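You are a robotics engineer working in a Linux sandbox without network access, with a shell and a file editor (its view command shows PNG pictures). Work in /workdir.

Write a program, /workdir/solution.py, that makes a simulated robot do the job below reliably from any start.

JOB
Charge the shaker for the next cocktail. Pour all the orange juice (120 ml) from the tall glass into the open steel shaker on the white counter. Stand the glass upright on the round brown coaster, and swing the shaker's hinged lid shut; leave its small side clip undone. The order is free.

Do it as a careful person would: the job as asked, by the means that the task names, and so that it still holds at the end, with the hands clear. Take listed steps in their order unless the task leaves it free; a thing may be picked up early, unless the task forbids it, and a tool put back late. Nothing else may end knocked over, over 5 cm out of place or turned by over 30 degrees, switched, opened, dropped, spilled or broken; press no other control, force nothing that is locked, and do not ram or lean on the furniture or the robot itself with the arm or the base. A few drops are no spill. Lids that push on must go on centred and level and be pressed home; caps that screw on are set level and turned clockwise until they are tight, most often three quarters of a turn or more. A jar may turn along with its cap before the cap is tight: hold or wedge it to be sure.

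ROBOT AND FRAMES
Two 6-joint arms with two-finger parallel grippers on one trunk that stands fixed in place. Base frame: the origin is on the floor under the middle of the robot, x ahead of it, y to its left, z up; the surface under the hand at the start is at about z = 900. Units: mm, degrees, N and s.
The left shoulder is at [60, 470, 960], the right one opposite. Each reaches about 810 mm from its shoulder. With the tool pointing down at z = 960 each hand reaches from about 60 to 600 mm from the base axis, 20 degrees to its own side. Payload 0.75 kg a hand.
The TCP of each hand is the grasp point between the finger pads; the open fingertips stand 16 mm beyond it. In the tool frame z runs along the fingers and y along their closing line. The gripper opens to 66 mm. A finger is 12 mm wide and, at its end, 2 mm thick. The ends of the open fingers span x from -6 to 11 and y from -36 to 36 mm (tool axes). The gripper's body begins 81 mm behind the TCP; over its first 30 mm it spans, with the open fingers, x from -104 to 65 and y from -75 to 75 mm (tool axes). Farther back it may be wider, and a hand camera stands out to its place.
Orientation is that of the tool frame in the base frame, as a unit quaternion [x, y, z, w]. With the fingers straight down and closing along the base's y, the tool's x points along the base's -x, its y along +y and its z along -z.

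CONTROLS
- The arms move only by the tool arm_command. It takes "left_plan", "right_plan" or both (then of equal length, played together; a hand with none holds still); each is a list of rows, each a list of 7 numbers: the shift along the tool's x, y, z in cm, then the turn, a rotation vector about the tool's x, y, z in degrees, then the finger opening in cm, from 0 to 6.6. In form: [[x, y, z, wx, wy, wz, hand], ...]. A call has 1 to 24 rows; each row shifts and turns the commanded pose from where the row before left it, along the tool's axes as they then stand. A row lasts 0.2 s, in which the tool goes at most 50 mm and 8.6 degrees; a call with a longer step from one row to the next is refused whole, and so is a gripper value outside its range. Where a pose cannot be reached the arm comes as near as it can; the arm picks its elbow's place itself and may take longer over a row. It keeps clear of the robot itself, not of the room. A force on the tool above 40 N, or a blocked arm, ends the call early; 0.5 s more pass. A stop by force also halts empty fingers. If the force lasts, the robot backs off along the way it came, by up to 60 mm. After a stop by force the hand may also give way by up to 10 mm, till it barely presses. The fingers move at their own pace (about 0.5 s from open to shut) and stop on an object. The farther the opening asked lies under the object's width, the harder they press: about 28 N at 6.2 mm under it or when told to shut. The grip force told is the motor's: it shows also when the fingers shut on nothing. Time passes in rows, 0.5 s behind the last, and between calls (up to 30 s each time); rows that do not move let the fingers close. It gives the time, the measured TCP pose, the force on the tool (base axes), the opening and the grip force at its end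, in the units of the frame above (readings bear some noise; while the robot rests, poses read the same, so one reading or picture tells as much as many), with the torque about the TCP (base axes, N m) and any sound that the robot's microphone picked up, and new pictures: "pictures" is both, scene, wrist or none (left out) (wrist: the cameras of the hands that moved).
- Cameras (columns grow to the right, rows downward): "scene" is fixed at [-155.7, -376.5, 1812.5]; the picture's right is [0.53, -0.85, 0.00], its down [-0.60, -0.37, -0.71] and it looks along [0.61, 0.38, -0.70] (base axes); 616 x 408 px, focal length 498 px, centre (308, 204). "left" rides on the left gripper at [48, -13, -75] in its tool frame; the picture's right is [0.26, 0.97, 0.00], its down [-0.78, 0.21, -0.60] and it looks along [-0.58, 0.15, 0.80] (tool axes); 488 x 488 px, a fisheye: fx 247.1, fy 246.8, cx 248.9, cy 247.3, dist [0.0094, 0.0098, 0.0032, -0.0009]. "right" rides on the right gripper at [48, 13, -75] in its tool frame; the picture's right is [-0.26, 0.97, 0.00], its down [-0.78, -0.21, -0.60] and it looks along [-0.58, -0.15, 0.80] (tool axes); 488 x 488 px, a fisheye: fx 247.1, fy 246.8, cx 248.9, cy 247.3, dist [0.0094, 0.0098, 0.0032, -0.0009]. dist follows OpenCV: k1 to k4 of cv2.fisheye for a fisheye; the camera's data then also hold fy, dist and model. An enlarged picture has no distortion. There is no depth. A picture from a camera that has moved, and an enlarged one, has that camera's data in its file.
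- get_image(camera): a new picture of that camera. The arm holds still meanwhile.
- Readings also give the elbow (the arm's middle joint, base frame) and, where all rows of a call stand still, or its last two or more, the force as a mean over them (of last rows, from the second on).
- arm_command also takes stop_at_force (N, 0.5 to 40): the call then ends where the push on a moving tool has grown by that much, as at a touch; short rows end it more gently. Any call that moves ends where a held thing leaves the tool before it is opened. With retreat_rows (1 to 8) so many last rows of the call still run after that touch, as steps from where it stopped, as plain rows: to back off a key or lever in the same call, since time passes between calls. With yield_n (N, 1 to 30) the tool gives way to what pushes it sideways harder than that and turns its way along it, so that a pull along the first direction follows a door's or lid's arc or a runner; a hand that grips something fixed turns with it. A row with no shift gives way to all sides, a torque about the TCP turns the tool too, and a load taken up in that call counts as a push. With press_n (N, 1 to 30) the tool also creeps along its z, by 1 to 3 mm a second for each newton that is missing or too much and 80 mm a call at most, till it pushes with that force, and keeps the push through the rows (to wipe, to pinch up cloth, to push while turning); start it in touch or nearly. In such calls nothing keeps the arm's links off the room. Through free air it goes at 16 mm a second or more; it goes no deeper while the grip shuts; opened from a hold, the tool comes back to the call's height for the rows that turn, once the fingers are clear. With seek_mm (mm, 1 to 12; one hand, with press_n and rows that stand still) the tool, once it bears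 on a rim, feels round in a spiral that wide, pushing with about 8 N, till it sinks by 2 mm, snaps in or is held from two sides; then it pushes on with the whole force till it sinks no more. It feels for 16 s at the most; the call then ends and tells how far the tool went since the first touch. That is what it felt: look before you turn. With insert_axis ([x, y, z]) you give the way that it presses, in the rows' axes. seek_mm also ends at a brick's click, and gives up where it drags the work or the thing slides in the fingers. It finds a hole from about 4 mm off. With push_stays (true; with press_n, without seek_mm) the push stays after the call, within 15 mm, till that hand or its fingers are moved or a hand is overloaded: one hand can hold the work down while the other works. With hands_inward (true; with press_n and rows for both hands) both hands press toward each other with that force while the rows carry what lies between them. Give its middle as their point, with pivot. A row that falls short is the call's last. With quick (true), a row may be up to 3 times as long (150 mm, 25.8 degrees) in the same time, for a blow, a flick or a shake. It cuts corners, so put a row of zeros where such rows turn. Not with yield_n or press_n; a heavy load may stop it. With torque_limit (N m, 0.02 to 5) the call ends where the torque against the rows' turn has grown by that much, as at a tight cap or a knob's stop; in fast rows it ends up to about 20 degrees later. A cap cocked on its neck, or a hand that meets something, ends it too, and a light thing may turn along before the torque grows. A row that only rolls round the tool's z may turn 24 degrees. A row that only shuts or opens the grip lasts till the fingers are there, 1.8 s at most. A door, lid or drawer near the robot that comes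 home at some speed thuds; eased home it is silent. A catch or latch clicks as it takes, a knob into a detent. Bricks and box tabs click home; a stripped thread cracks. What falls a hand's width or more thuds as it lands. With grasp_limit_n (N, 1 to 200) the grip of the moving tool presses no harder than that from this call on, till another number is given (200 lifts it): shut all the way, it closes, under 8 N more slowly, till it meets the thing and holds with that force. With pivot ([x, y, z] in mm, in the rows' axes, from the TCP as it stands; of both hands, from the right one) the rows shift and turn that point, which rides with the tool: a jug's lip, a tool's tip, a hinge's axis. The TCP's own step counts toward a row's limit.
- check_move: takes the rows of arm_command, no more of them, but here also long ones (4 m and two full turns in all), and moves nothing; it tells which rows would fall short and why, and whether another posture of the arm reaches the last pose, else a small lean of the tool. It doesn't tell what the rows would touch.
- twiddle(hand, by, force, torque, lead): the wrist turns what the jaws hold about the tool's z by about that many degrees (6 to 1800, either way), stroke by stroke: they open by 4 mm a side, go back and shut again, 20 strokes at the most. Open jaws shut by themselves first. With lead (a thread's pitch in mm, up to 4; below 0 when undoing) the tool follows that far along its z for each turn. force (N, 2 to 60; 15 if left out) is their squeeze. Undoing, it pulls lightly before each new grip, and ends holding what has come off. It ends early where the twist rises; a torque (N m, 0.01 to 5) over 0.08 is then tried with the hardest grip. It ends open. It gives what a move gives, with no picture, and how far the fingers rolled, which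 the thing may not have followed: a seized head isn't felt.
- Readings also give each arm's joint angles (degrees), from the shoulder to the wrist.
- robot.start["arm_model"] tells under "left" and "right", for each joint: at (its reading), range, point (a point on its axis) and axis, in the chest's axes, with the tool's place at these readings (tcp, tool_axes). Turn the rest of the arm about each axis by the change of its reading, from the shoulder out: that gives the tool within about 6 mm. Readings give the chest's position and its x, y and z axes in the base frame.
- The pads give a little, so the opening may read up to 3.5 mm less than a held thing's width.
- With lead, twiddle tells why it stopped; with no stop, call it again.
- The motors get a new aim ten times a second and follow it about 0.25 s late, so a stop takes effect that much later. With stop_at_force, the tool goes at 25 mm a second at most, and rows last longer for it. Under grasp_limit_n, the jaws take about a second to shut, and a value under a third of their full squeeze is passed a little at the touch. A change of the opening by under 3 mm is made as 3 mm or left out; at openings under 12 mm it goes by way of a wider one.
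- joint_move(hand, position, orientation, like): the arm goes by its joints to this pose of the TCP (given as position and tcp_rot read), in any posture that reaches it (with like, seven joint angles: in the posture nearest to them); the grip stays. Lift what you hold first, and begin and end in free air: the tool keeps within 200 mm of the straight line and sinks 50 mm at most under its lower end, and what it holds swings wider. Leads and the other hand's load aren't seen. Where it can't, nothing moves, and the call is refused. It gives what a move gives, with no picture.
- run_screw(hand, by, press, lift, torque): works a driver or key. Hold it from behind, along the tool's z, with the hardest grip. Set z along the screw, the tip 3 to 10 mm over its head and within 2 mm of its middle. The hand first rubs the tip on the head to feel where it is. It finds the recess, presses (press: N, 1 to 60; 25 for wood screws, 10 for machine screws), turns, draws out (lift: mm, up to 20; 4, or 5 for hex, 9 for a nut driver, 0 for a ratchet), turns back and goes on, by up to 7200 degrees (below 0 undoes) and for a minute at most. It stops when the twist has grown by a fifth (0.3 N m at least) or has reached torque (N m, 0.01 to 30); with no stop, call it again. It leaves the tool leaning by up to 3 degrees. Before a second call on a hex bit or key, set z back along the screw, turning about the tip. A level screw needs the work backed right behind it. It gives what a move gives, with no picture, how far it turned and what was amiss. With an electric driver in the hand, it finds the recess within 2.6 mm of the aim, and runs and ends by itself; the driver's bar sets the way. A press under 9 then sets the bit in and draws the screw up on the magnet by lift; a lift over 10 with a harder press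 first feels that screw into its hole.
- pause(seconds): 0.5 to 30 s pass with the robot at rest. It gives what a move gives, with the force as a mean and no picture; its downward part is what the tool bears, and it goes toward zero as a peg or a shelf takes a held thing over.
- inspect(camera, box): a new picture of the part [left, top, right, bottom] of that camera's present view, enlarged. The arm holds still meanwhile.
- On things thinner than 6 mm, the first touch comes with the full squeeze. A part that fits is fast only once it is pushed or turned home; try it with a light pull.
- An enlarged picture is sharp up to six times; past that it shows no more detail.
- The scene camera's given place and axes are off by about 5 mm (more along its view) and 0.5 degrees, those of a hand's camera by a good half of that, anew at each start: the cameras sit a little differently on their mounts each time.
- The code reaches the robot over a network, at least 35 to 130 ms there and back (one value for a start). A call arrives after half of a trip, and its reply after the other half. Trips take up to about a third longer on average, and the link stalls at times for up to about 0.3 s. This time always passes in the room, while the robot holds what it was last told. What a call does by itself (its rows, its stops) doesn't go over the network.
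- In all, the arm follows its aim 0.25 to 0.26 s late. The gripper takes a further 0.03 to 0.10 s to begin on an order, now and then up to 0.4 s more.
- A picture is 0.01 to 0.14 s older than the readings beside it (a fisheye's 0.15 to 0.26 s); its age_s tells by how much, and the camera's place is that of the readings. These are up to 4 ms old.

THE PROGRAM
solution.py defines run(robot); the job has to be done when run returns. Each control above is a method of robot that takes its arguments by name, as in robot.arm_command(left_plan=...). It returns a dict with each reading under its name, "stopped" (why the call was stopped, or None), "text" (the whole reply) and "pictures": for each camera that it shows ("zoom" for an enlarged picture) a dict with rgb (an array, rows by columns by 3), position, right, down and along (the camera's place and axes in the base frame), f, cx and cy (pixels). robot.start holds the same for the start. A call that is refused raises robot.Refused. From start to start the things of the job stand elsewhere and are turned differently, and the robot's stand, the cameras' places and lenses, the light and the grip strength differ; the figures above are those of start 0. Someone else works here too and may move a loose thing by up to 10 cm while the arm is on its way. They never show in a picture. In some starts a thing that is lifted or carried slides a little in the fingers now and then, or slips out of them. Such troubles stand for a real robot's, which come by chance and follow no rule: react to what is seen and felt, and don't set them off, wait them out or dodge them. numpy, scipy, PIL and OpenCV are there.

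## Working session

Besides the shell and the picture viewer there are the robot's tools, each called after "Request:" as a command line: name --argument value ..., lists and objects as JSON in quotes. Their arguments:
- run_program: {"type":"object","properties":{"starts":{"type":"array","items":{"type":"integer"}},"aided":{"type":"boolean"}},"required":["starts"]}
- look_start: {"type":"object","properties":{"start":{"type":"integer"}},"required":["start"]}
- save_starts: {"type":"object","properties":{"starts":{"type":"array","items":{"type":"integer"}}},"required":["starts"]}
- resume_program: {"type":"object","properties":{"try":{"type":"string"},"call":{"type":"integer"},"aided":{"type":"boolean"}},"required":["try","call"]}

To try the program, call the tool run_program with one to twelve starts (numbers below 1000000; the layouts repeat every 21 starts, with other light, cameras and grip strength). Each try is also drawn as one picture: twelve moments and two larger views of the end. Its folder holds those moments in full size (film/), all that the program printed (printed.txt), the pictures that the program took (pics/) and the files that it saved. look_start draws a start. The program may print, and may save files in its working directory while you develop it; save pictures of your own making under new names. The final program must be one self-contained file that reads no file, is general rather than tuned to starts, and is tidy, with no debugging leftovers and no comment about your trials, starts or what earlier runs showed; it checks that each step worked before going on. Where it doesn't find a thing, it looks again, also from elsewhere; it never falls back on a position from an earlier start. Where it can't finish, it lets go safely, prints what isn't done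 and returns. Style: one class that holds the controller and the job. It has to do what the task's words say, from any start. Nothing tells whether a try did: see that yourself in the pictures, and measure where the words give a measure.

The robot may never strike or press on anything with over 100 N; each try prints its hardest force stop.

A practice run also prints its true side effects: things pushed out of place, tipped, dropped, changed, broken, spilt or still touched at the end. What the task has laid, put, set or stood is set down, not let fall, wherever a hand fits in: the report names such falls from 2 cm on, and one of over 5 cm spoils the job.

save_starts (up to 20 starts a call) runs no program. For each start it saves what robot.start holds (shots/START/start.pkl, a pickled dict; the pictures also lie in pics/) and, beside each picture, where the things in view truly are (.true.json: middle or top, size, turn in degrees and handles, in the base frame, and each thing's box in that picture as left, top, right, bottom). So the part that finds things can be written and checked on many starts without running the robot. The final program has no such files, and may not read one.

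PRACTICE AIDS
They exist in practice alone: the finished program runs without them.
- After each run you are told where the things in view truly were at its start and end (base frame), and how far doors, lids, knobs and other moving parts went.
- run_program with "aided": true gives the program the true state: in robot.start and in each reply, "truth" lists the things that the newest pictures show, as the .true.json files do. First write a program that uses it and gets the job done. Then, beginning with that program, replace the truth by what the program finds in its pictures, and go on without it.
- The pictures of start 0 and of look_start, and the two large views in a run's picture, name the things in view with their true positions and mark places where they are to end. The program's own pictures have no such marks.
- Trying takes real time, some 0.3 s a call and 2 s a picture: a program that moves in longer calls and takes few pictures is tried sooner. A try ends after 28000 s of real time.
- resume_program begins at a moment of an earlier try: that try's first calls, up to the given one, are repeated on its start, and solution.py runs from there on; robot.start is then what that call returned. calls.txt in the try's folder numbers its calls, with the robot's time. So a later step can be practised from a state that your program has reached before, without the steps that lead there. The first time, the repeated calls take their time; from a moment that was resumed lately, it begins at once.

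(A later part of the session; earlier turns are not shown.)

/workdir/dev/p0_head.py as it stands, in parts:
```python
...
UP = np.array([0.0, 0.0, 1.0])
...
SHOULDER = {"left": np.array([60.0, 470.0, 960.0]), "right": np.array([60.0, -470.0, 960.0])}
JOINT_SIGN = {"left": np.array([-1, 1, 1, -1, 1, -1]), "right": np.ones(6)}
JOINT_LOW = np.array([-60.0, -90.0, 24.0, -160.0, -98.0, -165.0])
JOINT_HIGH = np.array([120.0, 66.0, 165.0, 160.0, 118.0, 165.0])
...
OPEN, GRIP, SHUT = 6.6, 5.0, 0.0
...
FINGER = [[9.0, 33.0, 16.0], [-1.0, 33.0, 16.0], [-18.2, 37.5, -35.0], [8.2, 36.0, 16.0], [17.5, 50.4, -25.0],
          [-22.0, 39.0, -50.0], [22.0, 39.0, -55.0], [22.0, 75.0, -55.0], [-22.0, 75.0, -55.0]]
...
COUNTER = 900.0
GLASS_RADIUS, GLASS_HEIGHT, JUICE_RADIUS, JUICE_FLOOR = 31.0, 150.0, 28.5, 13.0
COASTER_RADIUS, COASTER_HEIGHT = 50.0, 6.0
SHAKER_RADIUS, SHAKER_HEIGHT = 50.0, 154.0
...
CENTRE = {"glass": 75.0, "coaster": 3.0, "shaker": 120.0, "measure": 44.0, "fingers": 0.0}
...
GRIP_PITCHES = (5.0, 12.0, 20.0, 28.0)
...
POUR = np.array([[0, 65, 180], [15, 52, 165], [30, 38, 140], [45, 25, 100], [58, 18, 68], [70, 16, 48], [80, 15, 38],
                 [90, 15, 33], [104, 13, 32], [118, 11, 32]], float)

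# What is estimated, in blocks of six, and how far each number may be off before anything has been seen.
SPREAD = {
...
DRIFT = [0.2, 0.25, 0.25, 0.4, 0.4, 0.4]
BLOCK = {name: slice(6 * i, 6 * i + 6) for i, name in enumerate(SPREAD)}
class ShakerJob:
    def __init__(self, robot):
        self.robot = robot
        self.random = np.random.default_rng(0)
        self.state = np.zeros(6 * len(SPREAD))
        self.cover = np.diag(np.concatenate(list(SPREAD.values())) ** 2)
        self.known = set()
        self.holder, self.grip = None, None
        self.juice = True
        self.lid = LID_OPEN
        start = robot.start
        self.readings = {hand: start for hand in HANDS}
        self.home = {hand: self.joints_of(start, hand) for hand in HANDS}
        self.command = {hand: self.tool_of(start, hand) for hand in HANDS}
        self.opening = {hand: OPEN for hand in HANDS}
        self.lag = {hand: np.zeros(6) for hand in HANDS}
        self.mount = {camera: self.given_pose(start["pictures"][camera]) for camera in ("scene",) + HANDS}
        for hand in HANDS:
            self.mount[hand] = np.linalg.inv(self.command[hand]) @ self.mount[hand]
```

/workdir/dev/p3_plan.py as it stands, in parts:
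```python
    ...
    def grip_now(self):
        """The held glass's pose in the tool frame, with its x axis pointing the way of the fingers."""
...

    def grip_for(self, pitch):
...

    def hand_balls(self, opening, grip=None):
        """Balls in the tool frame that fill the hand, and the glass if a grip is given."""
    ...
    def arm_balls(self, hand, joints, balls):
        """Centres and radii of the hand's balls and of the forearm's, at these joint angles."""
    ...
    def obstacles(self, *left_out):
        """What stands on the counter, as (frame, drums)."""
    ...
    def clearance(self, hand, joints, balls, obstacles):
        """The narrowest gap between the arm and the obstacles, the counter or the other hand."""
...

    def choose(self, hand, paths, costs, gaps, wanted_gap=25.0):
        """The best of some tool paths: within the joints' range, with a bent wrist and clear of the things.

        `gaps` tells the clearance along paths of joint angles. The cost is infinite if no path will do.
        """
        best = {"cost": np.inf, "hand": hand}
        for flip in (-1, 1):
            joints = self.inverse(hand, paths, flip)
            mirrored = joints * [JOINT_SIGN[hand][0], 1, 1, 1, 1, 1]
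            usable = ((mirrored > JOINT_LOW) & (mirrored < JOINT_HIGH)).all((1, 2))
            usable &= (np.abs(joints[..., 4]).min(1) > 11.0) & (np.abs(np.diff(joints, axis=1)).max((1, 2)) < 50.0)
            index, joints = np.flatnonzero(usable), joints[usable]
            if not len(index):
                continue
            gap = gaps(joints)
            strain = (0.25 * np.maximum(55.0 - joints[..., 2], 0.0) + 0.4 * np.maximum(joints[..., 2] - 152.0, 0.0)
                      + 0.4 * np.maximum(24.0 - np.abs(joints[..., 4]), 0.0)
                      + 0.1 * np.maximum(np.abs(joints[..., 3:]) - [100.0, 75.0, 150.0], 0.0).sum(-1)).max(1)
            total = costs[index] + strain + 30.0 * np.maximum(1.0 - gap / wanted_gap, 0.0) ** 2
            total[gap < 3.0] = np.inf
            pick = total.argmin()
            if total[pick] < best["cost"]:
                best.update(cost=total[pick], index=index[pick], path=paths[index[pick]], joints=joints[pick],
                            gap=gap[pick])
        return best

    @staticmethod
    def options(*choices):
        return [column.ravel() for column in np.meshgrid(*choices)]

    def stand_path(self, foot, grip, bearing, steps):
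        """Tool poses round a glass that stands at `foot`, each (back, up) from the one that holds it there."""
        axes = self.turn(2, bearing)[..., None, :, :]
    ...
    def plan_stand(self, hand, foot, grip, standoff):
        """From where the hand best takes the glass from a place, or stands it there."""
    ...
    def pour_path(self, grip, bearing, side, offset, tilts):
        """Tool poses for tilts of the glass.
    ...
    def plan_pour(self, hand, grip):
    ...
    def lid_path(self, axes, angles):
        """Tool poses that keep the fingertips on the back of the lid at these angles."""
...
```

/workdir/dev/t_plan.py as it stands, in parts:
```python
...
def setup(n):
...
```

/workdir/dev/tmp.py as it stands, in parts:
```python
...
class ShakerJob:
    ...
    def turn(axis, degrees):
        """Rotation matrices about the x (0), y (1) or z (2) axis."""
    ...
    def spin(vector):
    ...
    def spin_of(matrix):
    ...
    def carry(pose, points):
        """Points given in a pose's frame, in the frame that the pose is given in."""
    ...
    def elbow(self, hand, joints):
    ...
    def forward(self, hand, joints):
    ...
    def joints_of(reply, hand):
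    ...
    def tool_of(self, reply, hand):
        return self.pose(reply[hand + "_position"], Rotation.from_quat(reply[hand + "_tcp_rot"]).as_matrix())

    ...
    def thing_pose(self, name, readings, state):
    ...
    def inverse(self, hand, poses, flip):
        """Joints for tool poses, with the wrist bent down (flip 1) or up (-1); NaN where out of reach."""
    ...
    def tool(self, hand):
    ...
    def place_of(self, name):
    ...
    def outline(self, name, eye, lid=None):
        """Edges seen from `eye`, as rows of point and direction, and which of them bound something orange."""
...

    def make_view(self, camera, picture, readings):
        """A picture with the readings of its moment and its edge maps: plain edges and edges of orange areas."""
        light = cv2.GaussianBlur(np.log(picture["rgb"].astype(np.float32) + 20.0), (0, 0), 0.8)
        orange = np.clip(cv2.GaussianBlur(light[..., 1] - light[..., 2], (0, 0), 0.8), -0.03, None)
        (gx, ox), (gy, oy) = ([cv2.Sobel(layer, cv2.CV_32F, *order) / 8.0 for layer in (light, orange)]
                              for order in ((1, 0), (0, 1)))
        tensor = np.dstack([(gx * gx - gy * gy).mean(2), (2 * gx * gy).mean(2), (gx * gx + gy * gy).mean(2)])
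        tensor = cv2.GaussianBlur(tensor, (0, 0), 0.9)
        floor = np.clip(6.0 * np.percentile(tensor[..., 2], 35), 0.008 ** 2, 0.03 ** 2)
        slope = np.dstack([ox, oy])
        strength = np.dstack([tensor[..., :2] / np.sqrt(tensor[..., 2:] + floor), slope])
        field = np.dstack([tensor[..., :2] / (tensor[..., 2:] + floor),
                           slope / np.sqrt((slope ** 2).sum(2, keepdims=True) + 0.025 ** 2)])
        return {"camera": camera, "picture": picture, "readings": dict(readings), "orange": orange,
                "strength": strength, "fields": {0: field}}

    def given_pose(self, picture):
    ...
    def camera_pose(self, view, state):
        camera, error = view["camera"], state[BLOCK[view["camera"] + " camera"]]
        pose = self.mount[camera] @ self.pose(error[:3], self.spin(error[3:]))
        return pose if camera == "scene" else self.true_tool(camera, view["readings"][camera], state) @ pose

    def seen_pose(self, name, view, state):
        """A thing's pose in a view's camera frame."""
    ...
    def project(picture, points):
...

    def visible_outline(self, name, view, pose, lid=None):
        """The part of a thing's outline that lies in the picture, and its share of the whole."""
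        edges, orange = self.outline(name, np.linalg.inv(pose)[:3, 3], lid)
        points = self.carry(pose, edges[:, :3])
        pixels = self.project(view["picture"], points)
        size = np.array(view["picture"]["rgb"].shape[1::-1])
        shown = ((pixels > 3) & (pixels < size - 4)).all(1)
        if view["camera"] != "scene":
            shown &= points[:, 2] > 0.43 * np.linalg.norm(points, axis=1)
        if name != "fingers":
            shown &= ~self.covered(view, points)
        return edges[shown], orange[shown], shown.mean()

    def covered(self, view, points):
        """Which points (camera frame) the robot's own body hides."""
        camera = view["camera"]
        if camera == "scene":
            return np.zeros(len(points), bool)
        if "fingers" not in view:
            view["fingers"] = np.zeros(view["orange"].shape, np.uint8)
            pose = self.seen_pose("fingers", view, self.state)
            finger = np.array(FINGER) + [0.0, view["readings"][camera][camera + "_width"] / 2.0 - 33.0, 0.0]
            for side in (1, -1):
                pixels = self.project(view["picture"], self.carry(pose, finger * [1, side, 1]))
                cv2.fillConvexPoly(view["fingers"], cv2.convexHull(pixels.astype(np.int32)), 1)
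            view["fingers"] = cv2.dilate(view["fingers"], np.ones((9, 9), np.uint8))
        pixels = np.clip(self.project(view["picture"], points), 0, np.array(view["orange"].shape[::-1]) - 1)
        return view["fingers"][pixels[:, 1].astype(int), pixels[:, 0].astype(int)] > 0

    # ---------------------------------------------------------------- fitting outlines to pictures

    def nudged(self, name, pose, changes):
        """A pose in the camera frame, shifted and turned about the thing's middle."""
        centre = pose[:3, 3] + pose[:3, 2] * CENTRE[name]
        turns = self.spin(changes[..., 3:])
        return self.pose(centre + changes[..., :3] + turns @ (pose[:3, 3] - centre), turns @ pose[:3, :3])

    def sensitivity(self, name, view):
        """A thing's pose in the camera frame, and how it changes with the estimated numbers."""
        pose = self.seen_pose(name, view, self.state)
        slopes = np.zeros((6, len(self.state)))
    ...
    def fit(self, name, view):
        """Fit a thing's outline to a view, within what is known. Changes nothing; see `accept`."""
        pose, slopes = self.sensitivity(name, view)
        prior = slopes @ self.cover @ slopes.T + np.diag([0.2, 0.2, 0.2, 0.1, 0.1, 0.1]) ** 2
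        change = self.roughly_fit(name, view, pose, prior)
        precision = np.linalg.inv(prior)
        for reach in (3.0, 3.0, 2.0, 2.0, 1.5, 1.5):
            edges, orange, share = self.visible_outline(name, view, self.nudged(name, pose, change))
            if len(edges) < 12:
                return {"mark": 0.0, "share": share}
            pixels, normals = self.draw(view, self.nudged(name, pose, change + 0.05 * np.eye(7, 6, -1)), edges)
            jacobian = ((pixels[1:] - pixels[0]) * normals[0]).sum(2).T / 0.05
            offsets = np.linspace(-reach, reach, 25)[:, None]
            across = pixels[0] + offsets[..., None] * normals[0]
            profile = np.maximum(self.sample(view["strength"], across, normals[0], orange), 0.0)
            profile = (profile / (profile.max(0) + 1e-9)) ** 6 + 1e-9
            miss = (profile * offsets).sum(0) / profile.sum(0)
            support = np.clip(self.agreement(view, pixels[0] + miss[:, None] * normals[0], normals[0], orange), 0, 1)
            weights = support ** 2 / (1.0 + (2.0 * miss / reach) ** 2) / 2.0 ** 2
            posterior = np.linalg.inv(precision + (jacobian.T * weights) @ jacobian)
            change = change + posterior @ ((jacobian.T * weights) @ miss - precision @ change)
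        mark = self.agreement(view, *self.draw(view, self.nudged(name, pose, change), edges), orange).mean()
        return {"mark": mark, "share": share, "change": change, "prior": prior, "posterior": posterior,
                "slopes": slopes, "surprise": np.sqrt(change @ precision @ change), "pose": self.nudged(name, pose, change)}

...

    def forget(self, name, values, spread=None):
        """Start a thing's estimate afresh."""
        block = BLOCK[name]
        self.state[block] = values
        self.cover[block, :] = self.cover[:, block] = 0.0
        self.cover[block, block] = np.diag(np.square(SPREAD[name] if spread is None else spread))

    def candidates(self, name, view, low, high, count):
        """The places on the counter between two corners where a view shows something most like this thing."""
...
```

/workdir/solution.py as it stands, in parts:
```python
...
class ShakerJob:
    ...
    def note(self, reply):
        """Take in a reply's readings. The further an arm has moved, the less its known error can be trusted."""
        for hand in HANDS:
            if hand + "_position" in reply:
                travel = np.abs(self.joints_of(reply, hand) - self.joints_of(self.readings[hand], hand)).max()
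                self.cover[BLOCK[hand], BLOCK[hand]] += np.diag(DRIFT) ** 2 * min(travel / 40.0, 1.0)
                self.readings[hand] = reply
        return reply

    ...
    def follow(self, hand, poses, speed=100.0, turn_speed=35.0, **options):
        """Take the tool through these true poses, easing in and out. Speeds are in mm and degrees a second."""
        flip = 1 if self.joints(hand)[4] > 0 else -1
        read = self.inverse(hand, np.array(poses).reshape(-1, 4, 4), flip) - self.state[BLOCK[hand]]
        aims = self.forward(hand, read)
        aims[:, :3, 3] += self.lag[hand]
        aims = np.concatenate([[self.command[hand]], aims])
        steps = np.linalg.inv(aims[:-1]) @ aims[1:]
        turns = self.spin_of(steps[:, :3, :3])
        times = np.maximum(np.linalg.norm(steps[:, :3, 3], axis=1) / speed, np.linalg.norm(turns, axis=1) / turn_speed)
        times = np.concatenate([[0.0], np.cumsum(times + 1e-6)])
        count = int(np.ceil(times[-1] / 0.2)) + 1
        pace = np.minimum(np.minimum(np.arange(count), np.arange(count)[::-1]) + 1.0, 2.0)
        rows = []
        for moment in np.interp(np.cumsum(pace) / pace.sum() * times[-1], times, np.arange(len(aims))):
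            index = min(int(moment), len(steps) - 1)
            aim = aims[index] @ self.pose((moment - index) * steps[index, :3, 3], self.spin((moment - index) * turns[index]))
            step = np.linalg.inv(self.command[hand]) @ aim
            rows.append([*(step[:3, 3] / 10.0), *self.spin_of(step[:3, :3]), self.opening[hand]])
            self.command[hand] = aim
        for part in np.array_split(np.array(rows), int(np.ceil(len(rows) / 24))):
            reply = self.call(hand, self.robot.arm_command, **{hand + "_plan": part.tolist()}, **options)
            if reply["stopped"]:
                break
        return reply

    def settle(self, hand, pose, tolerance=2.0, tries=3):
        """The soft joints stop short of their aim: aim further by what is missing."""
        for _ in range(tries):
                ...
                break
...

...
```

```bash
cd /workdir; python - <<'E'
p='dev/p2_vision.py'; s=open(p).read()

# views: general zoom offset
s=s.replace('''    def make_view(self, camera, picture, readings):
        """A picture with the readings of its moment and its edge maps: plain edges and edges of orange areas."""
''','''    def blank_view(self, camera):
        """What a camera would see now, without a picture's content."""
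        return {"camera": camera, "picture": self.robot.start["pictures"][camera], "readings": dict(self.readings),
                "aim": np.eye(4)}

    def make_view(self, camera, picture):
        """A picture with the readings of its moment and its edge maps: plain edges and edges of orange areas."""
''')
s=s.replace('''        return {"camera": camera, "picture": picture, "readings": dict(readings), "orange": orange,
                "strength": strength, "fields": {0: field}}
''','''        holder = np.eye(4) if camera == "scene" else self.tool_of(self.readings[camera], camera)
        aim = self.pose(np.zeros(3), (np.linalg.inv(holder @ self.mount[camera]) @ self.given_pose(picture))[:3, :3])
        return dict(self.blank_view(camera), picture=picture, aim=aim, orange=orange, strength=strength,
                    fields={0: field})
''')
s=s.replace("pose = self.mount[camera] @ self.pose(error[:3], self.spin(error[3:]))","pose = self.mount[camera] @ self.pose(error[:3], self.spin(error[3:])) @ view[\"aim\"]")

a=s.index("    def visible_outline"); b=s.index("    # ---------------------------------------------------------------- fitting")
s=s[:a]+'''    def visible_outline(self, name, view, pose, lid=None):
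        """The part of a thing's outline that a view shows, and its share of the whole."""
        edges, orange = self.outline(name, np.linalg.inv(pose)[:3, 3], lid)
        points = self.carry(pose, edges[:, :3])
        pixels = self.project(view["picture"], points)
        shown = ((pixels > 3) & (pixels < np.array(view["picture"]["rgb"].shape[1::-1]) - 4)).all(1)
        shown &= points @ view["aim"][2, :3] > 0.43 * np.linalg.norm(points, axis=1)
        if name != "fingers":
            shown &= ~self.covered(name, view, points)
        return edges[shown], orange[shown], shown.mean()

    def covered(self, name, view, points):
        """Which of a thing's points (camera frame) are hidden by the robot or by the other things."""
        if name not in view.setdefault("screens", {}):
            view["screens"][name] = self.screens(name, view)
        centres, radii, fingers = view["screens"][name]
        along = np.clip(points @ centres.T / (points ** 2).sum(1, keepdims=True), 0.0, 1.0)
        hidden = (np.linalg.norm(along[..., None] * points[:, None] - centres, axis=-1) < radii).any(1)
        pixels = np.clip(self.project(view["picture"], points), 0, np.array(fingers.shape[::-1]) - 1).astype(int)
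        return hidden | (fingers[pixels[:, 1], pixels[:, 0]] > 0)

    def screens(self, name, view):
        """Balls (camera frame) that may stand before a thing, and a mask of a hand camera's own fingers."""
        camera, parts = view["camera"], []
        fingers = np.zeros(view["picture"]["rgb"].shape[:2], np.uint8)
        for hand in HANDS:
            reply = view["readings"][hand]
            if hand != camera:
                joints = self.joints_of(reply, hand) + self.state[BLOCK[hand]]
                parts.append(self.arm_balls(hand, joints, self.hand_balls(reply[hand + "_width"] / 10.0)))
                parts.append((np.linspace(SHOULDER[hand], self.elbow(hand, joints), 7), [45.0] * 7))
                continue
            pose = self.seen_pose("fingers", view, self.state)
            finger = np.array(FINGER) + [0.0, reply[hand + "_width"] / 2.0 - 33.0, 0.0]
            for side in (1, -1):
                pixels = self.project(view["picture"], self.carry(pose, finger * [1, side, 1]))
                cv2.fillConvexPoly(fingers, cv2.convexHull(np.clip(pixels, -3e4, 3e4).astype(np.int32)), 1)
        glass = (30.0, 60.0, 90.0, 120.0) if camera == self.holder else (36.0,) * self.juice
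        for other, radius, heights in (("shaker", SHAKER_RADIUS, (40.0, 65.0, 90.0, 115.0)), ("glass", GLASS_RADIUS, glass)):
            if other != name and other in self.known:
                pose = self.thing_pose(other, view["readings"], self.state)
                parts.append((self.carry(pose, np.outer(heights, UP)), [radius] * len(heights)))
        centres, radii = (np.concatenate(column) for column in zip(*parts))
        centres = self.carry(np.linalg.inv(self.camera_pose(view, self.state)), centres)
        return centres, radii, cv2.dilate(fingers, np.ones((9, 9), np.uint8))

'''+s[b:]

s=s.replace('''"""Fit a thing's outline to a view, within what is known. Changes nothing; see `accept`."""''','''"""Fit a thing's outline to a view, within what is known. The result holds the estimate that would follow."""''')
a=s.index('''        return {"mark": mark, "share": share, "change"'''); b=s.index("    def forget")
s=s[:a]+'''        gain = self.cover @ slopes.T @ precision
        return {"mark": mark, "share": share, "surprise": np.sqrt(change @ precision @ change),
                "state": self.state + gain @ change, "cover": self.cover - gain @ (prior - posterior) @ gain.T}

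    def accept(self, result):
        self.state, self.cover = result["state"].copy(), result["cover"].copy()

'''+s[b:]
s=s.replace('''return {"mark": 0.0, "share": share}''','''return {"mark": 0.0, "share": share, "surprise": 0.0, "state": self.state, "cover": self.cover}''')
s=s.rstrip()+'''

    def match(self, name, view, centre, reach):
        """The best fit of a thing that may stand anywhere within `reach` of a place, turned any way."""
        before = {"mark": 0.0, "share": 0.0, "state": self.state, "cover": self.cover}
        results = [before]
        for guess in self.candidates(name, view, centre[:2] - reach, centre[:2] + reach, 3):
            self.accept(before)
            self.forget(name, guess[:6])
            results.append(self.fit(name, view))
        self.accept(before)
        return max(results, key=lambda result: result["mark"] * min(result["share"] / 0.6, 1.0))

'''
open(p,'w').write(s)

p='dev/p0_head.py'; s=open(p).read()
s=s.replace('''# What is estimated''','''# The fingertips' distance from a glass's axis before they go in and after they let go; what a change of hands costs.
APPROACH, RETREAT, RELAY_COST = 105.0, 70.0, 16.0

# Where things are looked for, how much round them is enlarged, and how well an outline has to fit.
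SEARCH_LOW, SEARCH_HIGH = (230.0, -620.0), (800.0, 560.0)
EXTENT = {"glass": 110.0, "coaster": 90.0, "shaker": 190.0, "measure": 80.0}
LEAST_MARK = {"glass": 0.45, "coaster": 0.5, "shaker": 0.36, "measure": 0.45}
SURE_MARK = {"glass": 0.62, "coaster": 0.7, "shaker": 0.52, "measure": 0.6}

# What is estimated''')
open(p,'w').write(s)
E
cat >> dev/p3_plan.py <<'E'
    def plan_relay(self, taker, grip):
        """A free place on the counter where the hand that holds the glass can stand it for the other one."""
        best, held = {"cost": np.inf}, self.grip_now()
        for x, y in zip(*self.options(np.arange(350.0, 580.0, 45.0), np.arange(-160.0, 161.0, 40.0))):
            foot = np.array([x, y, COUNTER])
            room = min(np.linalg.norm(self.place_of(name)[:3, 3] - foot) - radius
                       for name, radius in (("shaker", 145.0), ("coaster", 95.0), ("measure", 90.0)) if name in self.known)
            if room > 0.0:
                plan = self.plan_stand(self.holder, foot, held, RETREAT)
                cost = plan["cost"] + self.plan_stand(taker, foot, grip, APPROACH)["cost"] + 0.05 * max(50.0 - room, 0.0)
                if cost < best["cost"]:
                    best = dict(plan, cost=cost, foot=foot)
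        return best

    def route(self, hand, goal):
        """Stops (joint angles) on a clear way to a goal, on which a held glass stays near upright."""
        start, count = self.joints(hand), 240
        grip = self.grip_now() if self.holder == hand else None
        share, up, back, aside = self.random.random((4, count, 1))
        between = start + share * (goal - start)
        poses = self.forward(hand, between)
        outward = self.turn(2, between[:, 0])
        poses[:, :3, 3] += 240.0 * up * UP - 220.0 * back * outward[..., 0] + 200.0 * (aside - 0.5) * outward[..., 1]
        stops = np.vstack([[(start + goal) / 2.0], self.inverse(hand, poses, 1), self.inverse(hand, poses, -1)])
        stops = stops[self.in_range(hand, stops) | (np.arange(len(stops)) == 0)]
        paths = np.concatenate([np.linspace(start, stops, 13, axis=1), np.linspace(stops, goal, 13, axis=1)], 1)
        gaps = self.clearance(hand, paths, self.hand_balls(self.opening[hand], grip), self.obstacles())
        tools = self.forward(hand, paths)
        lengths = np.linalg.norm(np.diff(tools[..., :3, 3], axis=1), axis=-1)
        cost = lengths.sum(1) + 0.7 * np.abs(np.diff(paths, axis=1)).max(-1).sum(1)
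        cost += 12.0 * (lengths * np.maximum(1.0 - gaps[:, 1:] / 70.0, 0.0) ** 2).sum(1)
        cost += 60.0 * np.maximum(min(gaps[0, 0], gaps[0, -1], 30.0) - gaps.min(1), 0.0)
        if grip is not None:
            tilt = np.degrees(np.arccos(np.clip(tools[..., 2, :3] @ grip[:3, 2], -1.0, 1.0))).max(1)
            cost += 40.0 * np.maximum(tilt - 15.0, 0.0)
        cost[0] -= 40.0
        pick = cost.argmin()
        if gaps[pick].min() < min(gaps[0, 0], gaps[0, -1], 8.0) - 5.0:
            raise RuntimeError("no clear way for the arm")
        return [stops[pick], goal] if pick else [goal]

E
python - <<'E'
p='/workdir/dev/p3_plan.py'; s=open(p).read()
s=s.replace('''            mirrored = joints * [JOINT_SIGN[hand][0], 1, 1, 1, 1, 1]
            usable = ((mirrored > JOINT_LOW) & (mirrored < JOINT_HIGH)).all((1, 2))
            usable &= (np.abs(joints[..., 4]).min(1) > 11.0) & (np.abs(np.diff(joints, axis=1)).max((1, 2)) < 50.0)
''','''            usable = self.in_range(hand, joints).all(1) & (np.abs(joints[..., 4]).min(1) > 11.0)
            usable &= np.abs(np.diff(joints, axis=1)).max((1, 2)) < 50.0
''')
s=s.replace('''    def choose(''','''    @staticmethod
    def in_range(hand, joints):
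        mirrored = joints * [JOINT_SIGN[hand][0], 1, 1, 1, 1, 1]
        return ((mirrored > JOINT_LOW) & (mirrored < JOINT_HIGH)).all(-1)

    def choose(''')
open(p,'w').write(s)
E
cat > dev/p4_motion.py <<'E'
    # ---------------------------------------------------------------- moving the arms

    def note(self, reply):
        """Take in a reply's readings. The further an arm has moved, the less its known error can be trusted."""
        for hand in HANDS:
            if hand + "_position" in reply:
                travel = np.abs(self.joints_of(reply, hand) - self.joints_of(self.readings[hand], hand)).max()
                self.cover[BLOCK[hand], BLOCK[hand]] += np.diag(DRIFT) ** 2 * min(travel / 40.0, 1.0)
                self.readings[hand] = reply
        return reply

    def call(self, hand, method, /, **arguments):
        """One moving call. A stop, or a glass that has left the fingers, is a setback."""
        reply = self.note(method(**arguments))
        if reply["stopped"]:
            self.command[hand], self.lag[hand] = self.tool_of(reply, hand), np.zeros(6)
        if self.holder == hand and reply[hand + "_width"] < 10.0 * GRIP + 2.5:
            self.let_go()
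            self.known.discard("glass")
            raise RuntimeError("the glass slipped out of the fingers")
        if reply["stopped"]:
            raise RuntimeError(f"the {hand} arm was stopped: {reply['stopped']}")
        return reply

    def let_go(self):
        """From now on the glass is taken to stand by itself, under where it was held."""
        foot = self.place_of("glass")[:3, 3]
        self.holder = None
        self.forget("glass", [*foot, 0.0, 0.0, 0.0], [4.0, 4.0, 4.0, 2.0, 2.0, 0.1])

    def swing(self, hand, joints, splits=2):
        """Go by the joints to these true angles; in halves, if the robot refuses the whole way."""
        read = joints - self.state[BLOCK[hand]]
        aim = self.forward(hand, read)
        try:
            self.call(hand, self.robot.joint_move, hand=hand, position=aim[:3, 3].tolist(),
                      orientation=Rotation.from_matrix(aim[:3, :3]).as_quat().tolist(),
                      like=np.insert(read * JOINT_SIGN[hand], 2, 0.0).tolist())
            self.command[hand], self.lag[hand] = aim, np.zeros(6)
        except self.robot.Refused as refusal:
            if not splits:
                raise RuntimeError(f"the {hand} arm cannot get there: {refusal}") from refusal
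            self.swing(hand, (self.joints(hand) + joints) / 2.0, splits - 1)
            self.swing(hand, joints, splits - 1)

    def travel(self, hand, joints):
        for stop in self.route(hand, joints):
            self.swing(hand, stop)

    def park(self, hand):
        if np.abs(self.joints_of(self.readings[hand], hand) - self.home[hand]).max() > 8.0:
            self.travel(hand, self.home[hand] + self.state[BLOCK[hand]])

    def joints_for(self, hand, poses):
        """Joints for tool poses, with the wrist bent the way that it is now."""
        joints = self.inverse(hand, np.asarray(poses), 1 if self.joints(hand)[4] > 0 else -1)
        if not np.isfinite(joints).all():
            raise RuntimeError(f"out of the {hand} arm's reach")
        return joints

    def follow(self, hand, poses, speed=90.0, turn_speed=30.0):
        """Take the tool through these true poses, easing in and out. Speeds are in mm and degrees a second."""
        read = self.joints_for(hand, np.reshape(poses, (-1, 4, 4))) - self.state[BLOCK[hand]]
        aims = np.concatenate([[self.command[hand]], self.forward(hand, read + self.lag[hand])])
        steps = np.linalg.inv(aims[:-1]) @ aims[1:]
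        turns = self.spin_of(steps[:, :3, :3])
        times = np.maximum(np.linalg.norm(steps[:, :3, 3], axis=1) / speed, np.linalg.norm(turns, axis=1) / turn_speed)
        times = np.concatenate([[0.0], np.cumsum(times + 1e-6)])
        count = int(np.ceil(times[-1] / 0.2)) + 1
        pace = np.minimum(np.minimum(np.arange(count), np.arange(count)[::-1]) + 1.0, 2.0)
        moments = np.interp(np.cumsum(pace) / pace.sum() * times[-1], times, np.arange(len(aims)))
        index = np.minimum(moments.astype(int), len(steps) - 1)
        part = (moments - index)[:, None]
        aims = aims[index] @ self.pose(part * steps[index, :3, 3], self.spin(part * turns[index]))
        for batch in np.array_split(aims, int(np.ceil(count / 24))):
            steps = np.linalg.inv(np.concatenate([[self.command[hand]], batch[:-1]])) @ batch
            rows = np.column_stack([steps[:, :3, 3] / 10.0, self.spin_of(steps[:, :3, :3]), [self.opening[hand]] * len(batch)])
            self.command[hand] = batch[-1]
            self.call(hand, self.robot.arm_command, **{hand + "_plan": rows.tolist()})

    def settle(self, hand, pose, tolerance=3.0, tries=3):
        """The soft joints stop short of their aim: aim further by what is missing."""
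        for _ in range(tries):
            if (np.abs((np.linalg.inv(pose) @ self.tool(hand))[:3, 3]) < tolerance).all():
                break
            self.lag[hand] = np.clip(self.lag[hand] + self.joints_for(hand, pose) - self.joints(hand), -5.0, 5.0)
            self.follow(hand, pose)

    def hold_still(self, hand, rows=1, **options):
        plan = [[0.0] * 6 + [self.opening[hand]]] * rows
        return self.call(hand, self.robot.arm_command, **{hand + "_plan": plan}, **options)

    def set_fingers(self, hand, opening):
        if opening != self.opening[hand]:
            self.opening[hand] = opening
            self.hold_still(hand, 3)

    # ---------------------------------------------------------------- finding the things

    def look(self, camera):
        reply = self.note(self.robot.get_image(camera=camera))
        return self.make_view(camera, reply["pictures"][camera])

    def enlarge(self, camera, centre, extent):
        """An enlarged picture of what lies within `extent` of a point."""
        view = self.blank_view(camera)
        whole = view["picture"]
        point = self.carry(np.linalg.inv(self.camera_pose(view, self.state)), np.array([centre]))[0]
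        size = np.array(whole["rgb"].shape[1::-1])
        half = max(whole["f"] * extent / np.linalg.norm(point), 34.0)
        if half > 0.3 * size[1]:
            return self.look(camera)
        pixel = np.clip(self.project(whole, point), half, size - half)
        reply = self.robot.inspect(camera=camera, box=[int(value) for value in (*(pixel - half), *(pixel + half))])
        return self.make_view(camera, reply["pictures"]["zoom"])

    def close_up(self, camera, name, margin=0.0):
        centre = self.carry(self.place_of(name), np.array([UP * CENTRE[name]]))[0]
        return self.enlarge(camera, centre, EXTENT[name] + margin)

    def cameras_on(self, name):
        """The cameras that should show a good part of a thing, the best first."""
        shares = {}
        for camera in ("scene",) + HANDS:
            view = self.blank_view(camera)
            shares[camera] = self.visible_outline(name, view, self.seen_pose(name, view, self.state))[2]
        return sorted((camera for camera in shares if shares[camera] > 0.35), key=lambda camera: -round(shares[camera], 1))

    def find(self, name, views):
        """Search whole pictures for a thing, and examine the likeliest places enlarged."""
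        self.known.discard(name)
        guesses = [(guess, view["camera"]) for view in views
                   for guess in self.candidates(name, view, SEARCH_LOW, SEARCH_HIGH, 3)]
        best, seen = {"mark": 0.0}, []
        for guess, camera in sorted(guesses, key=lambda pair: -pair[0][6] * (1.3 if pair[1] == "scene" else 1.0)):
            foot = np.array(guess[:3])
            if any(camera == other and np.linalg.norm(foot - place) < 30.0 for other, place in seen):
                continue
            if any(np.linalg.norm(foot - self.place_of(other)[:3, 3]) < 50.0 for other in self.known & {"shaker"}):
                continue
            seen.append((camera, foot))
            result = self.match(name, self.enlarge(camera, foot + UP * CENTRE[name], EXTENT[name] + 20.0), foot, 40.0)
            if result["share"] > 0.5 and result["mark"] > best["mark"]:
                best = result
            if best["mark"] > SURE_MARK[name] or len(seen) == 5:
                break
        if best["mark"] > LEAST_MARK[name]:
            self.accept(best)
            self.known.add(name)

    def check(self, name, cameras=None):
        """Look whether a thing is still where it was, and follow it if not. Tells how far it went, or None if unseen."""
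        before = self.place_of(name)
        for camera in cameras or self.cameras_on(name):
            result = self.fit(name, self.close_up(camera, name))
            if result["mark"] < SURE_MARK[name] or result["surprise"] > 4.0:
                moved = self.match(name, self.close_up(camera, name, 110.0), before[:3, 3], 125.0)
                if moved["share"] > 0.45 and moved["mark"] > result["mark"] + 0.08:
                    result = moved
            if result["mark"] > LEAST_MARK[name] and result["share"] > 0.3:
                self.accept(result)
                after = self.place_of(name)
                turned = np.linalg.norm(after[:3, 1] - before[:3, 1]) if name == "shaker" else 0.0
                return np.linalg.norm(after[:3, 3] - before[:3, 3]) + SHAKER_RADIUS * turned
        return None

    def survey(self):
        views = [self.make_view(camera, self.robot.start["pictures"][camera]) for camera in ("scene",) + HANDS]
        for view in views[1:]:
            self.accept(self.fit("fingers", view))
        for name in ("shaker", "glass", "coaster", "measure"):
            self.find(name, views)

E
cat > dev/p5_job.py <<'E'
    # ---------------------------------------------------------------- handling the glass

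    def check_grip(self):
        """See how the glass sits in the fingers: it may have slid or swung."""
        self.grip = self.grip_now()
        self.forget("glass", np.zeros(6), [6.0, 1.5, 8.0, 1.5, 4.0, 0.1])
        result = self.fit("glass", self.look(self.holder))
        if result["mark"] > 0.4:
            self.accept(result)

    def take_glass(self, plan):
        hand, grip, bearing = plan["hand"], plan["grip"], plan["bearing"]
        foot = self.place_of("glass")[:3, 3]

        def pose(back, up=0.0):
            return self.stand_path(foot, grip, bearing, [(back, up)])[0]

        self.park(HANDS[hand == "left"])
        self.set_fingers(hand, OPEN)
        self.travel(hand, plan["joints"][0])
        back = APPROACH
        try:
            for back, up, tolerance in ((APPROACH, 30.0, 60.0), (72.0, 0.0, 6.0), (42.0, 0.0, 1.0), (22.0, 0.0, 0.9)):
                for _ in range(4):
                    self.follow(hand, pose(back, up), 60.0)
                    self.settle(hand, pose(back, up), np.array([4.0, 0.7 * tolerance, 4.0]) if tolerance < 9 else 8.0)
                    moved = self.check("glass", [hand])
                    if moved is None or moved > 25.0:
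                        raise RuntimeError("the glass is not where it was")
                    foot = self.place_of("glass")[:3, 3]
                    if abs((np.linalg.inv(self.tool(hand)) @ pose(0.0))[1, 3]) < tolerance:
                        break
            self.follow(hand, pose(0.0), 40.0)
            self.set_fingers(hand, GRIP)
            if abs(self.readings[hand][hand + "_width"] - 2.0 * GLASS_RADIUS + 2.5) > 4.0:
                raise RuntimeError("the fingers missed the glass")
        except RuntimeError:
            self.set_fingers(hand, OPEN)
            self.follow(hand, [pose(back), pose(APPROACH)], 50.0)
            raise
        self.grip, self.holder = np.linalg.inv(self.tool(hand)) @ self.place_of("glass"), hand
        self.forget("glass", np.zeros(6))
        self.follow(hand, pose(0.0, 70.0), 70.0)
        self.check_grip()

    def lower_glass(self, foot, bearing):
        """Lower the held glass onto a place until it stops sinking, let go and draw back."""
        hand, grip, up = self.holder, self.grip_now(), 45.0

        def pose(back, up):
            return self.stand_path(foot, grip, bearing, [(back, up)])[0]

        def height():
            return self.place_of("glass")[2, 3] - foot[2]

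        self.follow(hand, pose(0.0, up))
        self.settle(hand, pose(0.0, up))
        for _ in range(16):
            before = height()
            step = np.clip(before - 7.0, 3.5, 30.0)
            up -= step
            self.follow(hand, pose(0.0, up), 35.0)
            if height() < 9.0 and before - height() < 0.35 * step or height() < -9.0:
                break
        else:
            self.follow(hand, pose(0.0, 60.0))
            raise RuntimeError("the glass did not come down")
        self.let_go()
        self.state[BLOCK["glass"]][2] = foot[2]
        self.set_fingers(hand, OPEN)
        self.follow(hand, [pose(0.0, up + 3.0), pose(30.0, up + 3.0), pose(RETREAT, up + 15.0)], 45.0)

    def hold_for(self, cost_of):
        """Get the glass into the hand and grip that suit a step best; by way of the other hand where needed."""
        foot, choices = self.place_of("glass")[:3, 3], []
        for hand in HANDS:
            for grip in map(self.grip_for, GRIP_PITCHES):
                take = RELAY_COST if self.holder else self.plan_stand(hand, foot, grip, APPROACH)["cost"]
                choices.append((min(take, RELAY_COST) + cost_of(hand, grip), take >= RELAY_COST, hand, grip))
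        cost, relayed, hand, grip = min(choices, key=lambda choice: choice[0])
        if not np.isfinite(cost):
            raise RuntimeError("neither arm gets there")
        if self.holder and cost_of(self.holder, self.grip_now()) <= cost + 6.0:
            return
        if relayed and not self.holder:
            self.take_glass(self.feasible(self.plan_stand(giver, foot, self.grip_for(pitch), APPROACH)
                                          for giver in HANDS for pitch in GRIP_PITCHES))
        if relayed:
            plan = self.feasible([self.plan_relay(hand, grip)])
            self.travel(self.holder, plan["joints"][-1])
            self.check_grip()
            self.lower_glass(plan["foot"], plan["bearing"])
            self.check("glass", [plan["hand"]])
        self.take_glass(self.feasible([self.plan_stand(hand, self.place_of("glass")[:3, 3], grip, APPROACH)]))

    @staticmethod
    def feasible(plans):
        plan = min(plans, key=lambda plan: plan["cost"])
        if not np.isfinite(plan["cost"]):
            raise RuntimeError("there is no room or reach for it")
        return plan

    # ---------------------------------------------------------------- the job

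    def coaster_top(self):
        return self.place_of("coaster")[:3, 3] + UP * COASTER_HEIGHT

    def plan_coaster(self, hand, grip):
        return self.plan_stand(hand, self.coaster_top(), grip, RETREAT)

    def unmoved(self, name):
        moved = self.check(name)
        if moved is None or moved > 15.0:
            raise RuntimeError(f"the {name} is not where it was")

    def pour_juice(self):
        self.hold_for(lambda hand, grip: self.plan_pour(hand, grip)["cost"]
                      + min(self.plan_coaster(hand, grip)["cost"], RELAY_COST))
        hand = self.holder
        self.check("shaker")
        plan = self.feasible([self.plan_pour(hand, self.grip_now())])

        def path(first, last):
            tilts = np.linspace(first, last, int(abs(last - first) / 5.0) + 2)[1:]
            return self.pour_path(self.grip_now(), plan["bearing"], plan["side"], plan["offset"], tilts)

        self.travel(hand, plan["joints"][0])
        self.unmoved("shaker")
        self.check_grip()
        tilt = 0.0
        for goal, turn_speed in ((0.0, 30.0), (30.0, 25.0), (56.0, 20.0), (78.0, 8.0), (96.0, 7.0), (POUR[-1, 0], 12.0)):
            poses = path(tilt, goal)
            self.follow(hand, poses, 60.0, turn_speed)
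            self.settle(hand, poses[-1], 5.0, 2)
            tilt = goal
        self.hold_still(hand, 15)
        self.juice = False
        self.follow(hand, path(tilt, 0.0), 70.0, 30.0)
        self.check_grip()

    def stand_glass(self):
        self.check("coaster")
        self.hold_for(lambda hand, grip: self.plan_coaster(hand, grip)["cost"])
        hand = self.holder
        plan = self.feasible([self.plan_coaster(hand, self.grip_now())])
        self.travel(hand, plan["joints"][-1])
        moved = self.check("coaster")
        if moved and moved > 15.0:
            raise RuntimeError("the coaster is not where it was")
        self.check_grip()
        self.lower_glass(self.coaster_top(), plan["bearing"])
        self.check("glass", [hand])

    def shut_lid(self):
        self.check("shaker")
        plan = self.feasible(map(self.plan_lid, HANDS))
        hand = plan["hand"]
        self.park(HANDS[hand == "left"])
        self.travel(hand, plan["joints"][0])
        self.set_fingers(hand, SHUT)
        self.unmoved("shaker")
        angle = plan["angles"][0]
        self.settle(hand, self.lid_path(plan["axes"], np.array([angle]))[0])
        for goal in (90, 80, 70, 55, 40, 20, 8, 0, -4):
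            self.follow(hand, self.lid_path(plan["axes"], np.linspace(angle, goal, 4)[1:]), 50.0)
            self.look("scene")
            angle = goal
        self.lid = 0.0
        pose = self.tool(hand)
        pose[:3, 3] += UP * 40.0 - 30.0 * pose[:3, 2]
        self.follow(hand, pose)
        self.set_fingers(hand, OPEN)

    def run(self):
        self.survey()
        for step in (self.pour_juice, self.stand_glass, self.shut_lid):
            for _ in range(3):
                try:
                    step()
                    break
                except RuntimeError as setback:
                    print(setback)
        for hand in HANDS:
            self.park(hand)
        self.check("shaker")
        self.check("glass")


def run(robot):
    ShakerJob(robot).run()
E
cat > dev/p9_dev.py <<'E'


import pickle, time, traceback
NM={'glass':'tall glass','coaster':'coaster','shaker':'shaker','measure':'spirit measure','lid':'lid','clip':'clip'}
class Spy:
    def __init__(s,r): s.r=r; s.start=r.start; s.Refused=r.Refused; s.T={}; s.n=0; s.t=0; s.job=None; s.out=open('dev.txt','w'); s.calls=[]; s.see(r.start)
    def say(s,*a,loud=False):
        print('[%d %.0fs]'%(s.n,s.t),*a,file=s.out,flush=True)
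        if loud: print('[%d]'%s.n,*a)
    def see(s,rep):
        s.t=rep.get('time',s.t)
        for t in rep.get('truth',None) or []:
            for k,v in NM.items():
                if t['name'].endswith(v):
                    o=s.T.get(k); s.T[k]=t; held=k=='glass' and s.job and s.job.holder
                    if o and not held and k not in('lid','clip') and (np.linalg.norm(np.subtract(o['centre'],t['centre']))>2.5 or abs(o['tilt']-t['tilt'])>2): s.say('TRUTH moved',k,o['centre'],t['centre'],'yaw',o['yaw'],t['yaw'],'tilt',t['tilt'])
                    if o and k in('lid','clip') and abs(o['now']-t['now'])>.9: s.say('TRUTH',k,o['now'],t['now'])
    def __getattr__(s,name):
        f=getattr(s.r,name)
        def g(**k):
            try: rep=f(**k)
            except s.Refused as e: s.say('REFUSED',name,str(e)[:200],loud=True); raise
            s.n+=1; s.see(rep); s.calls.append((name,k,{a:b for a,b in rep.items() if a not in('pictures','text')}))
            if rep.get('stopped'): s.say('STOP',name,rep['stopped'],loud=True)
            for l in rep.get('text','').split('\n'):
                if l.startswith('sound') or 'heard' in l or 'microphone' in l or 'short' in l: s.say('TEXT',l[:200])
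            return rep
        return g
class Dev(ShakerJob):
    def __init__(s,r): super().__init__(r); s.log=[]; s.depth=0; r.job=s
    def err(s,name,state):
        t=s.robot.T.get(name)
        if not t: return ''
        P=s.thing_pose(name,s.readings,state); c=s.carry(P,np.array([{'glass':[0,0,75.],'coaster':[0,0,3.],'shaker':[0,5,82.],'measure':[0,0,44.]}[name]]))[0]
        o='err %s'%np.round(c-t['centre']).astype(int)
        if name=='shaker': o+=' yaw %.0f'%((s.bearing(P[:3,0])-t['yaw']+180)%360-180)
        if name=='glass': o+=' tilt %.0f/%.0f'%(np.degrees(np.arccos(min(P[2,2],1))),t['tilt'])
        return o
    def fit(s,name,view):
        if not s.depth: s.keep('fit',name,view)
        r=super().fit(name,view)
        if not s.depth: s.robot.say('  fit',name,view['camera'],'m %.2f sh %.2f su %.1f'%(r['mark'],r['share'],r['surprise']),s.err(name,r['state']))
        return r
    def keep(s,what,name,view,*a):
        if 'png' not in view: view['png']=dict(view['picture'],rgb=cv2.imencode('.png',view['picture']['rgb'])[1])
        s.log.append(dict(what=what,name=name,n=s.robot.n,camera=view['camera'],picture=view['png'],args=a,truth=dict(s.robot.T),
            job={k:(getattr(s,k).copy() if hasattr(getattr(s,k),'copy') else getattr(s,k)) for k in('state','cover','known','holder','grip','juice','lid')},
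            readings={h:{a:b for a,b in view['readings'][h].items() if a.startswith(h)} for h in HANDS}))
    def match(s,name,view,c,reach):
        s.keep('match',name,view,c,reach); s.depth+=1; r=super().match(name,view,c,reach); s.depth-=1
        s.robot.say('  match',name,view['camera'],reach,'m %.2f sh %.2f'%(r['mark'],r['share']),s.err(name,r['state'])); return r
    def feasible(s,plans):
        p=ShakerJob.feasible(plans); s.robot.say(' plan',{k:(round(float(v)) if not isinstance(v,str) else v) for k,v in p.items() if k in('hand','cost','gap','bearing','side','offset')},p['joints'][0].round().astype(int),p['joints'][-1].round().astype(int)); return p
def traced(name):
    def g(s,*a,**k):
        s.robot.say(name,*[x for x in a if isinstance(x,str)])
        try: return getattr(ShakerJob,name)(s,*a,**k)
        except RuntimeError as e: s.robot.say('SETBACK in',name,e); raise
    return g
for n in 'survey find take_glass lower_glass pour_juice stand_glass shut_lid park travel'.split(): setattr(Dev,n,traced(n))
def run(robot):
    spy=Spy(robot); J=Dev(spy); t0=time.process_time()
    try: J.run()
    except Exception: spy.say(traceback.format_exc(),loud=True)
    spy.say('cpu %.0f'%(time.process_time()-t0))
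    pickle.dump(dict(log=J.log,calls=spy.calls,start=robot.start),open('log.pkl','wb'))
E
cat > dev/build.sh <<'E'
#!/bin/sh
cd /workdir/dev; cat p0_head.py p1_geometry.py p2_vision.py p3_plan.py p4_motion.py p5_job.py > final.py
if [ "$1" = final ]; then cp final.py ../solution.py; else cat final.py p9_dev.py > ../solution.py; fi
cp final.py tmp.py; python -m py_compile ../solution.py && python -m pyflakes final.py 2>/dev/null; wc -l final.py
E
chmod +x dev/build.sh; dev/build.sh; cd dev; python - <<'E'
from t_plan import *
import time
for n in (0,4,7):
    J=setup(n); h='right'; g=J.place_of('glass')[:3,3]
    for nm in ('glass','coaster','shaker','measure'): print(nm,J.cameras_on(nm),end='; ')
    p=J.plan_stand(h,g,J.grip_for(5),105); t=time.time(); print(np.round(J.route(h,p['joints'][0])),time.time()-t)
E
```

```text
1065 final.py
glass ['scene']; coaster ['scene']; shaker ['scene']; measure ['scene']; [[ 30. -33. 134. -13.  30.  16.]
 [ 38.  -6. 150.   0. -49.  -0.]] 0.12728500366210938
glass ['scene']; coaster ['scene']; shaker ['scene']; measure ['scene']; [[ 37. -44. 135. -14.  49.  21.]
 [ 44.   5. 136.  -0. -46.   0.]] 0.08947372436523438
glass ['scene']; coaster ['scene', 'right']; shaker ['scene']; measure ['scene']; [[ 47. -41. 151.  83. -17. -62.]
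 [ 70.  -6. 150.  69. -69. -33.]] 0.09845995903015137
```

Request:
run_program --starts '[0,2,7]' --aided true

```text
start 0: the program ran to its end; ended at 112 s after 91 calls; force stops 0; side effects: none; picture: runs/010_start0/film.png
truly, at the start (base frame, mm): tall glass middle [460.0, -163.0, 975.0], turned -169.0 degrees; left steel shaker middle [501.0, 2.0, 982.0], turned 12.0 degrees; coaster middle [452.0, -294.0, 903.0], turned -42.0 degrees; left steel shaker lid middle [489.0, 58.0, 1115.0], turned to 95.0 degrees (shut 0.0, open 105.0); spirit measure middle [450.0, 168.0, 944.0], turned -90.0 degrees
truly, at the end (base frame, mm): tall glass middle [451.0, -292.0, 981.0], turned 161.0 degrees; left steel shaker middle [501.0, 3.0, 982.0], turned 12.0 degrees; coaster middle [453.0, -294.0, 903.0], turned -42.0 degrees; left steel shaker lid middle [502.0, -3.0, 1058.0], turned to -0.0 degrees (shut 0.0, open 105.0); spirit measure middle [450.0, 168.0, 944.0], turned -90.0 degrees
truly, parts that move: left steel shaker lid turns from 0 (shut) to 105 (open) degrees: 95 at the start, -0 to 95 on the way, -0 at the end; left steel shaker clip turns from 0 (shut) to 50 (open) degrees: 50 at the start, 50 to 50 on the way, 50 at the end
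[22] REFUSED joint_move it found no way there; nothing moved
[23] REFUSED joint_move it found no way there; nothing moved
[42] REFUSED joint_move it found no way there; nothing moved

start 2: the program ran to its end; ended at 111 s after 99 calls; force stops 0; side effects: none; picture: runs/010_start2/film.png
truly, at the start (base frame, mm): tall glass middle [383.0, -288.0, 975.0], turned 50.0 degrees; left steel shaker middle [349.0, 24.0, 982.0], turned 46.0 degrees; coaster middle [559.0, -337.0, 903.0], turned -58.0 degrees; left steel shaker lid middle [309.0, 64.0, 1115.0], turned to 95.0 degrees (shut 0.0, open 105.0); spirit measure middle [450.0, 236.0, 944.0], turned -90.0 degrees
truly, at the end (base frame, mm): tall glass middle [565.0, -342.0, 981.0], turned 71.0 degrees; left steel shaker middle [349.0, 24.0, 982.0], turned 46.0 degrees; coaster middle [560.0, -337.0, 903.0], turned -58.0 degrees; left steel shaker lid middle [353.0, 20.0, 1058.0], turned to -0.0 degrees (shut 0.0, open 105.0); spirit measure middle [450.0, 236.0, 944.0], turned -90.0 degrees
truly, parts that move: left steel shaker lid turns from 0 (shut) to 105 (open) degrees: 95 at the start, -0 to 95 on the way, -0 at the end; left steel shaker clip turns from 0 (shut) to 50 (open) degrees: 50 at the start, 50 to 50 on the way, 50 at the end
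[29] REFUSED joint_move it found no way there; nothing moved
[47] REFUSED joint_move it found no way there; nothing moved
[48] REFUSED joint_move it found no way there; nothing moved

start 7: the program ran to its end; ended at 117 s after 96 calls; force stops 0; side effects: none; picture: runs/010_start7/film.png
truly, at the start (base frame, mm): tall glass middle [427.0, -235.0, 975.0], turned -11.0 degrees; left steel shaker middle [443.0, 17.0, 982.0], turned 142.0 degrees; coaster middle [468.0, -416.0, 903.0], turned -176.0 degrees; left steel shaker lid middle [408.0, -28.0, 1115.0], turned to 95.0 degrees (shut 0.0, open 105.0); left steel shaker clip middle [446.0, 96.0, 1039.0], turned to 50.0 degrees (shut 0.0, open 50.0); spirit measure middle [500.0, 164.0, 944.0], turned -90.0 degrees
truly, at the end (base frame, mm): tall glass middle [468.0, -418.0, 981.0], turned -87.0 degrees; left steel shaker middle [443.0, 17.0, 982.0], turned 142.0 degrees; coaster middle [469.0, -416.0, 903.0], turned -175.0 degrees; left steel shaker lid middle [446.0, 21.0, 1058.0], turned to -0.0 degrees (shut 0.0, open 105.0); left steel shaker clip middle [446.0, 96.0, 1039.0], turned to 50.0 degrees (shut 0.0, open 50.0); spirit measure middle [500.0, 164.0, 944.0], turned -90.0 degrees
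truly, parts that move: left steel shaker lid turns from 0 (shut) to 105 (open) degrees: 95 at the start, -0 to 95 on the way, -0 at the end; left steel shaker clip turns from 0 (shut) to 50 (open) degrees: 50 at the start, 50 to 50 on the way, 50 at the end
[39] REFUSED joint_move it found no way there; nothing moved
[39] REFUSED joint_move it found no way there; nothing moved
[39] REFUSED joint_move it found no way there; nothing moved
the right arm cannot get there: it found no way there; nothing moved
[40] REFUSED joint_move it found no way there; nothing moved
[42] REFUSED joint_move it found no way there; nothing moved
```

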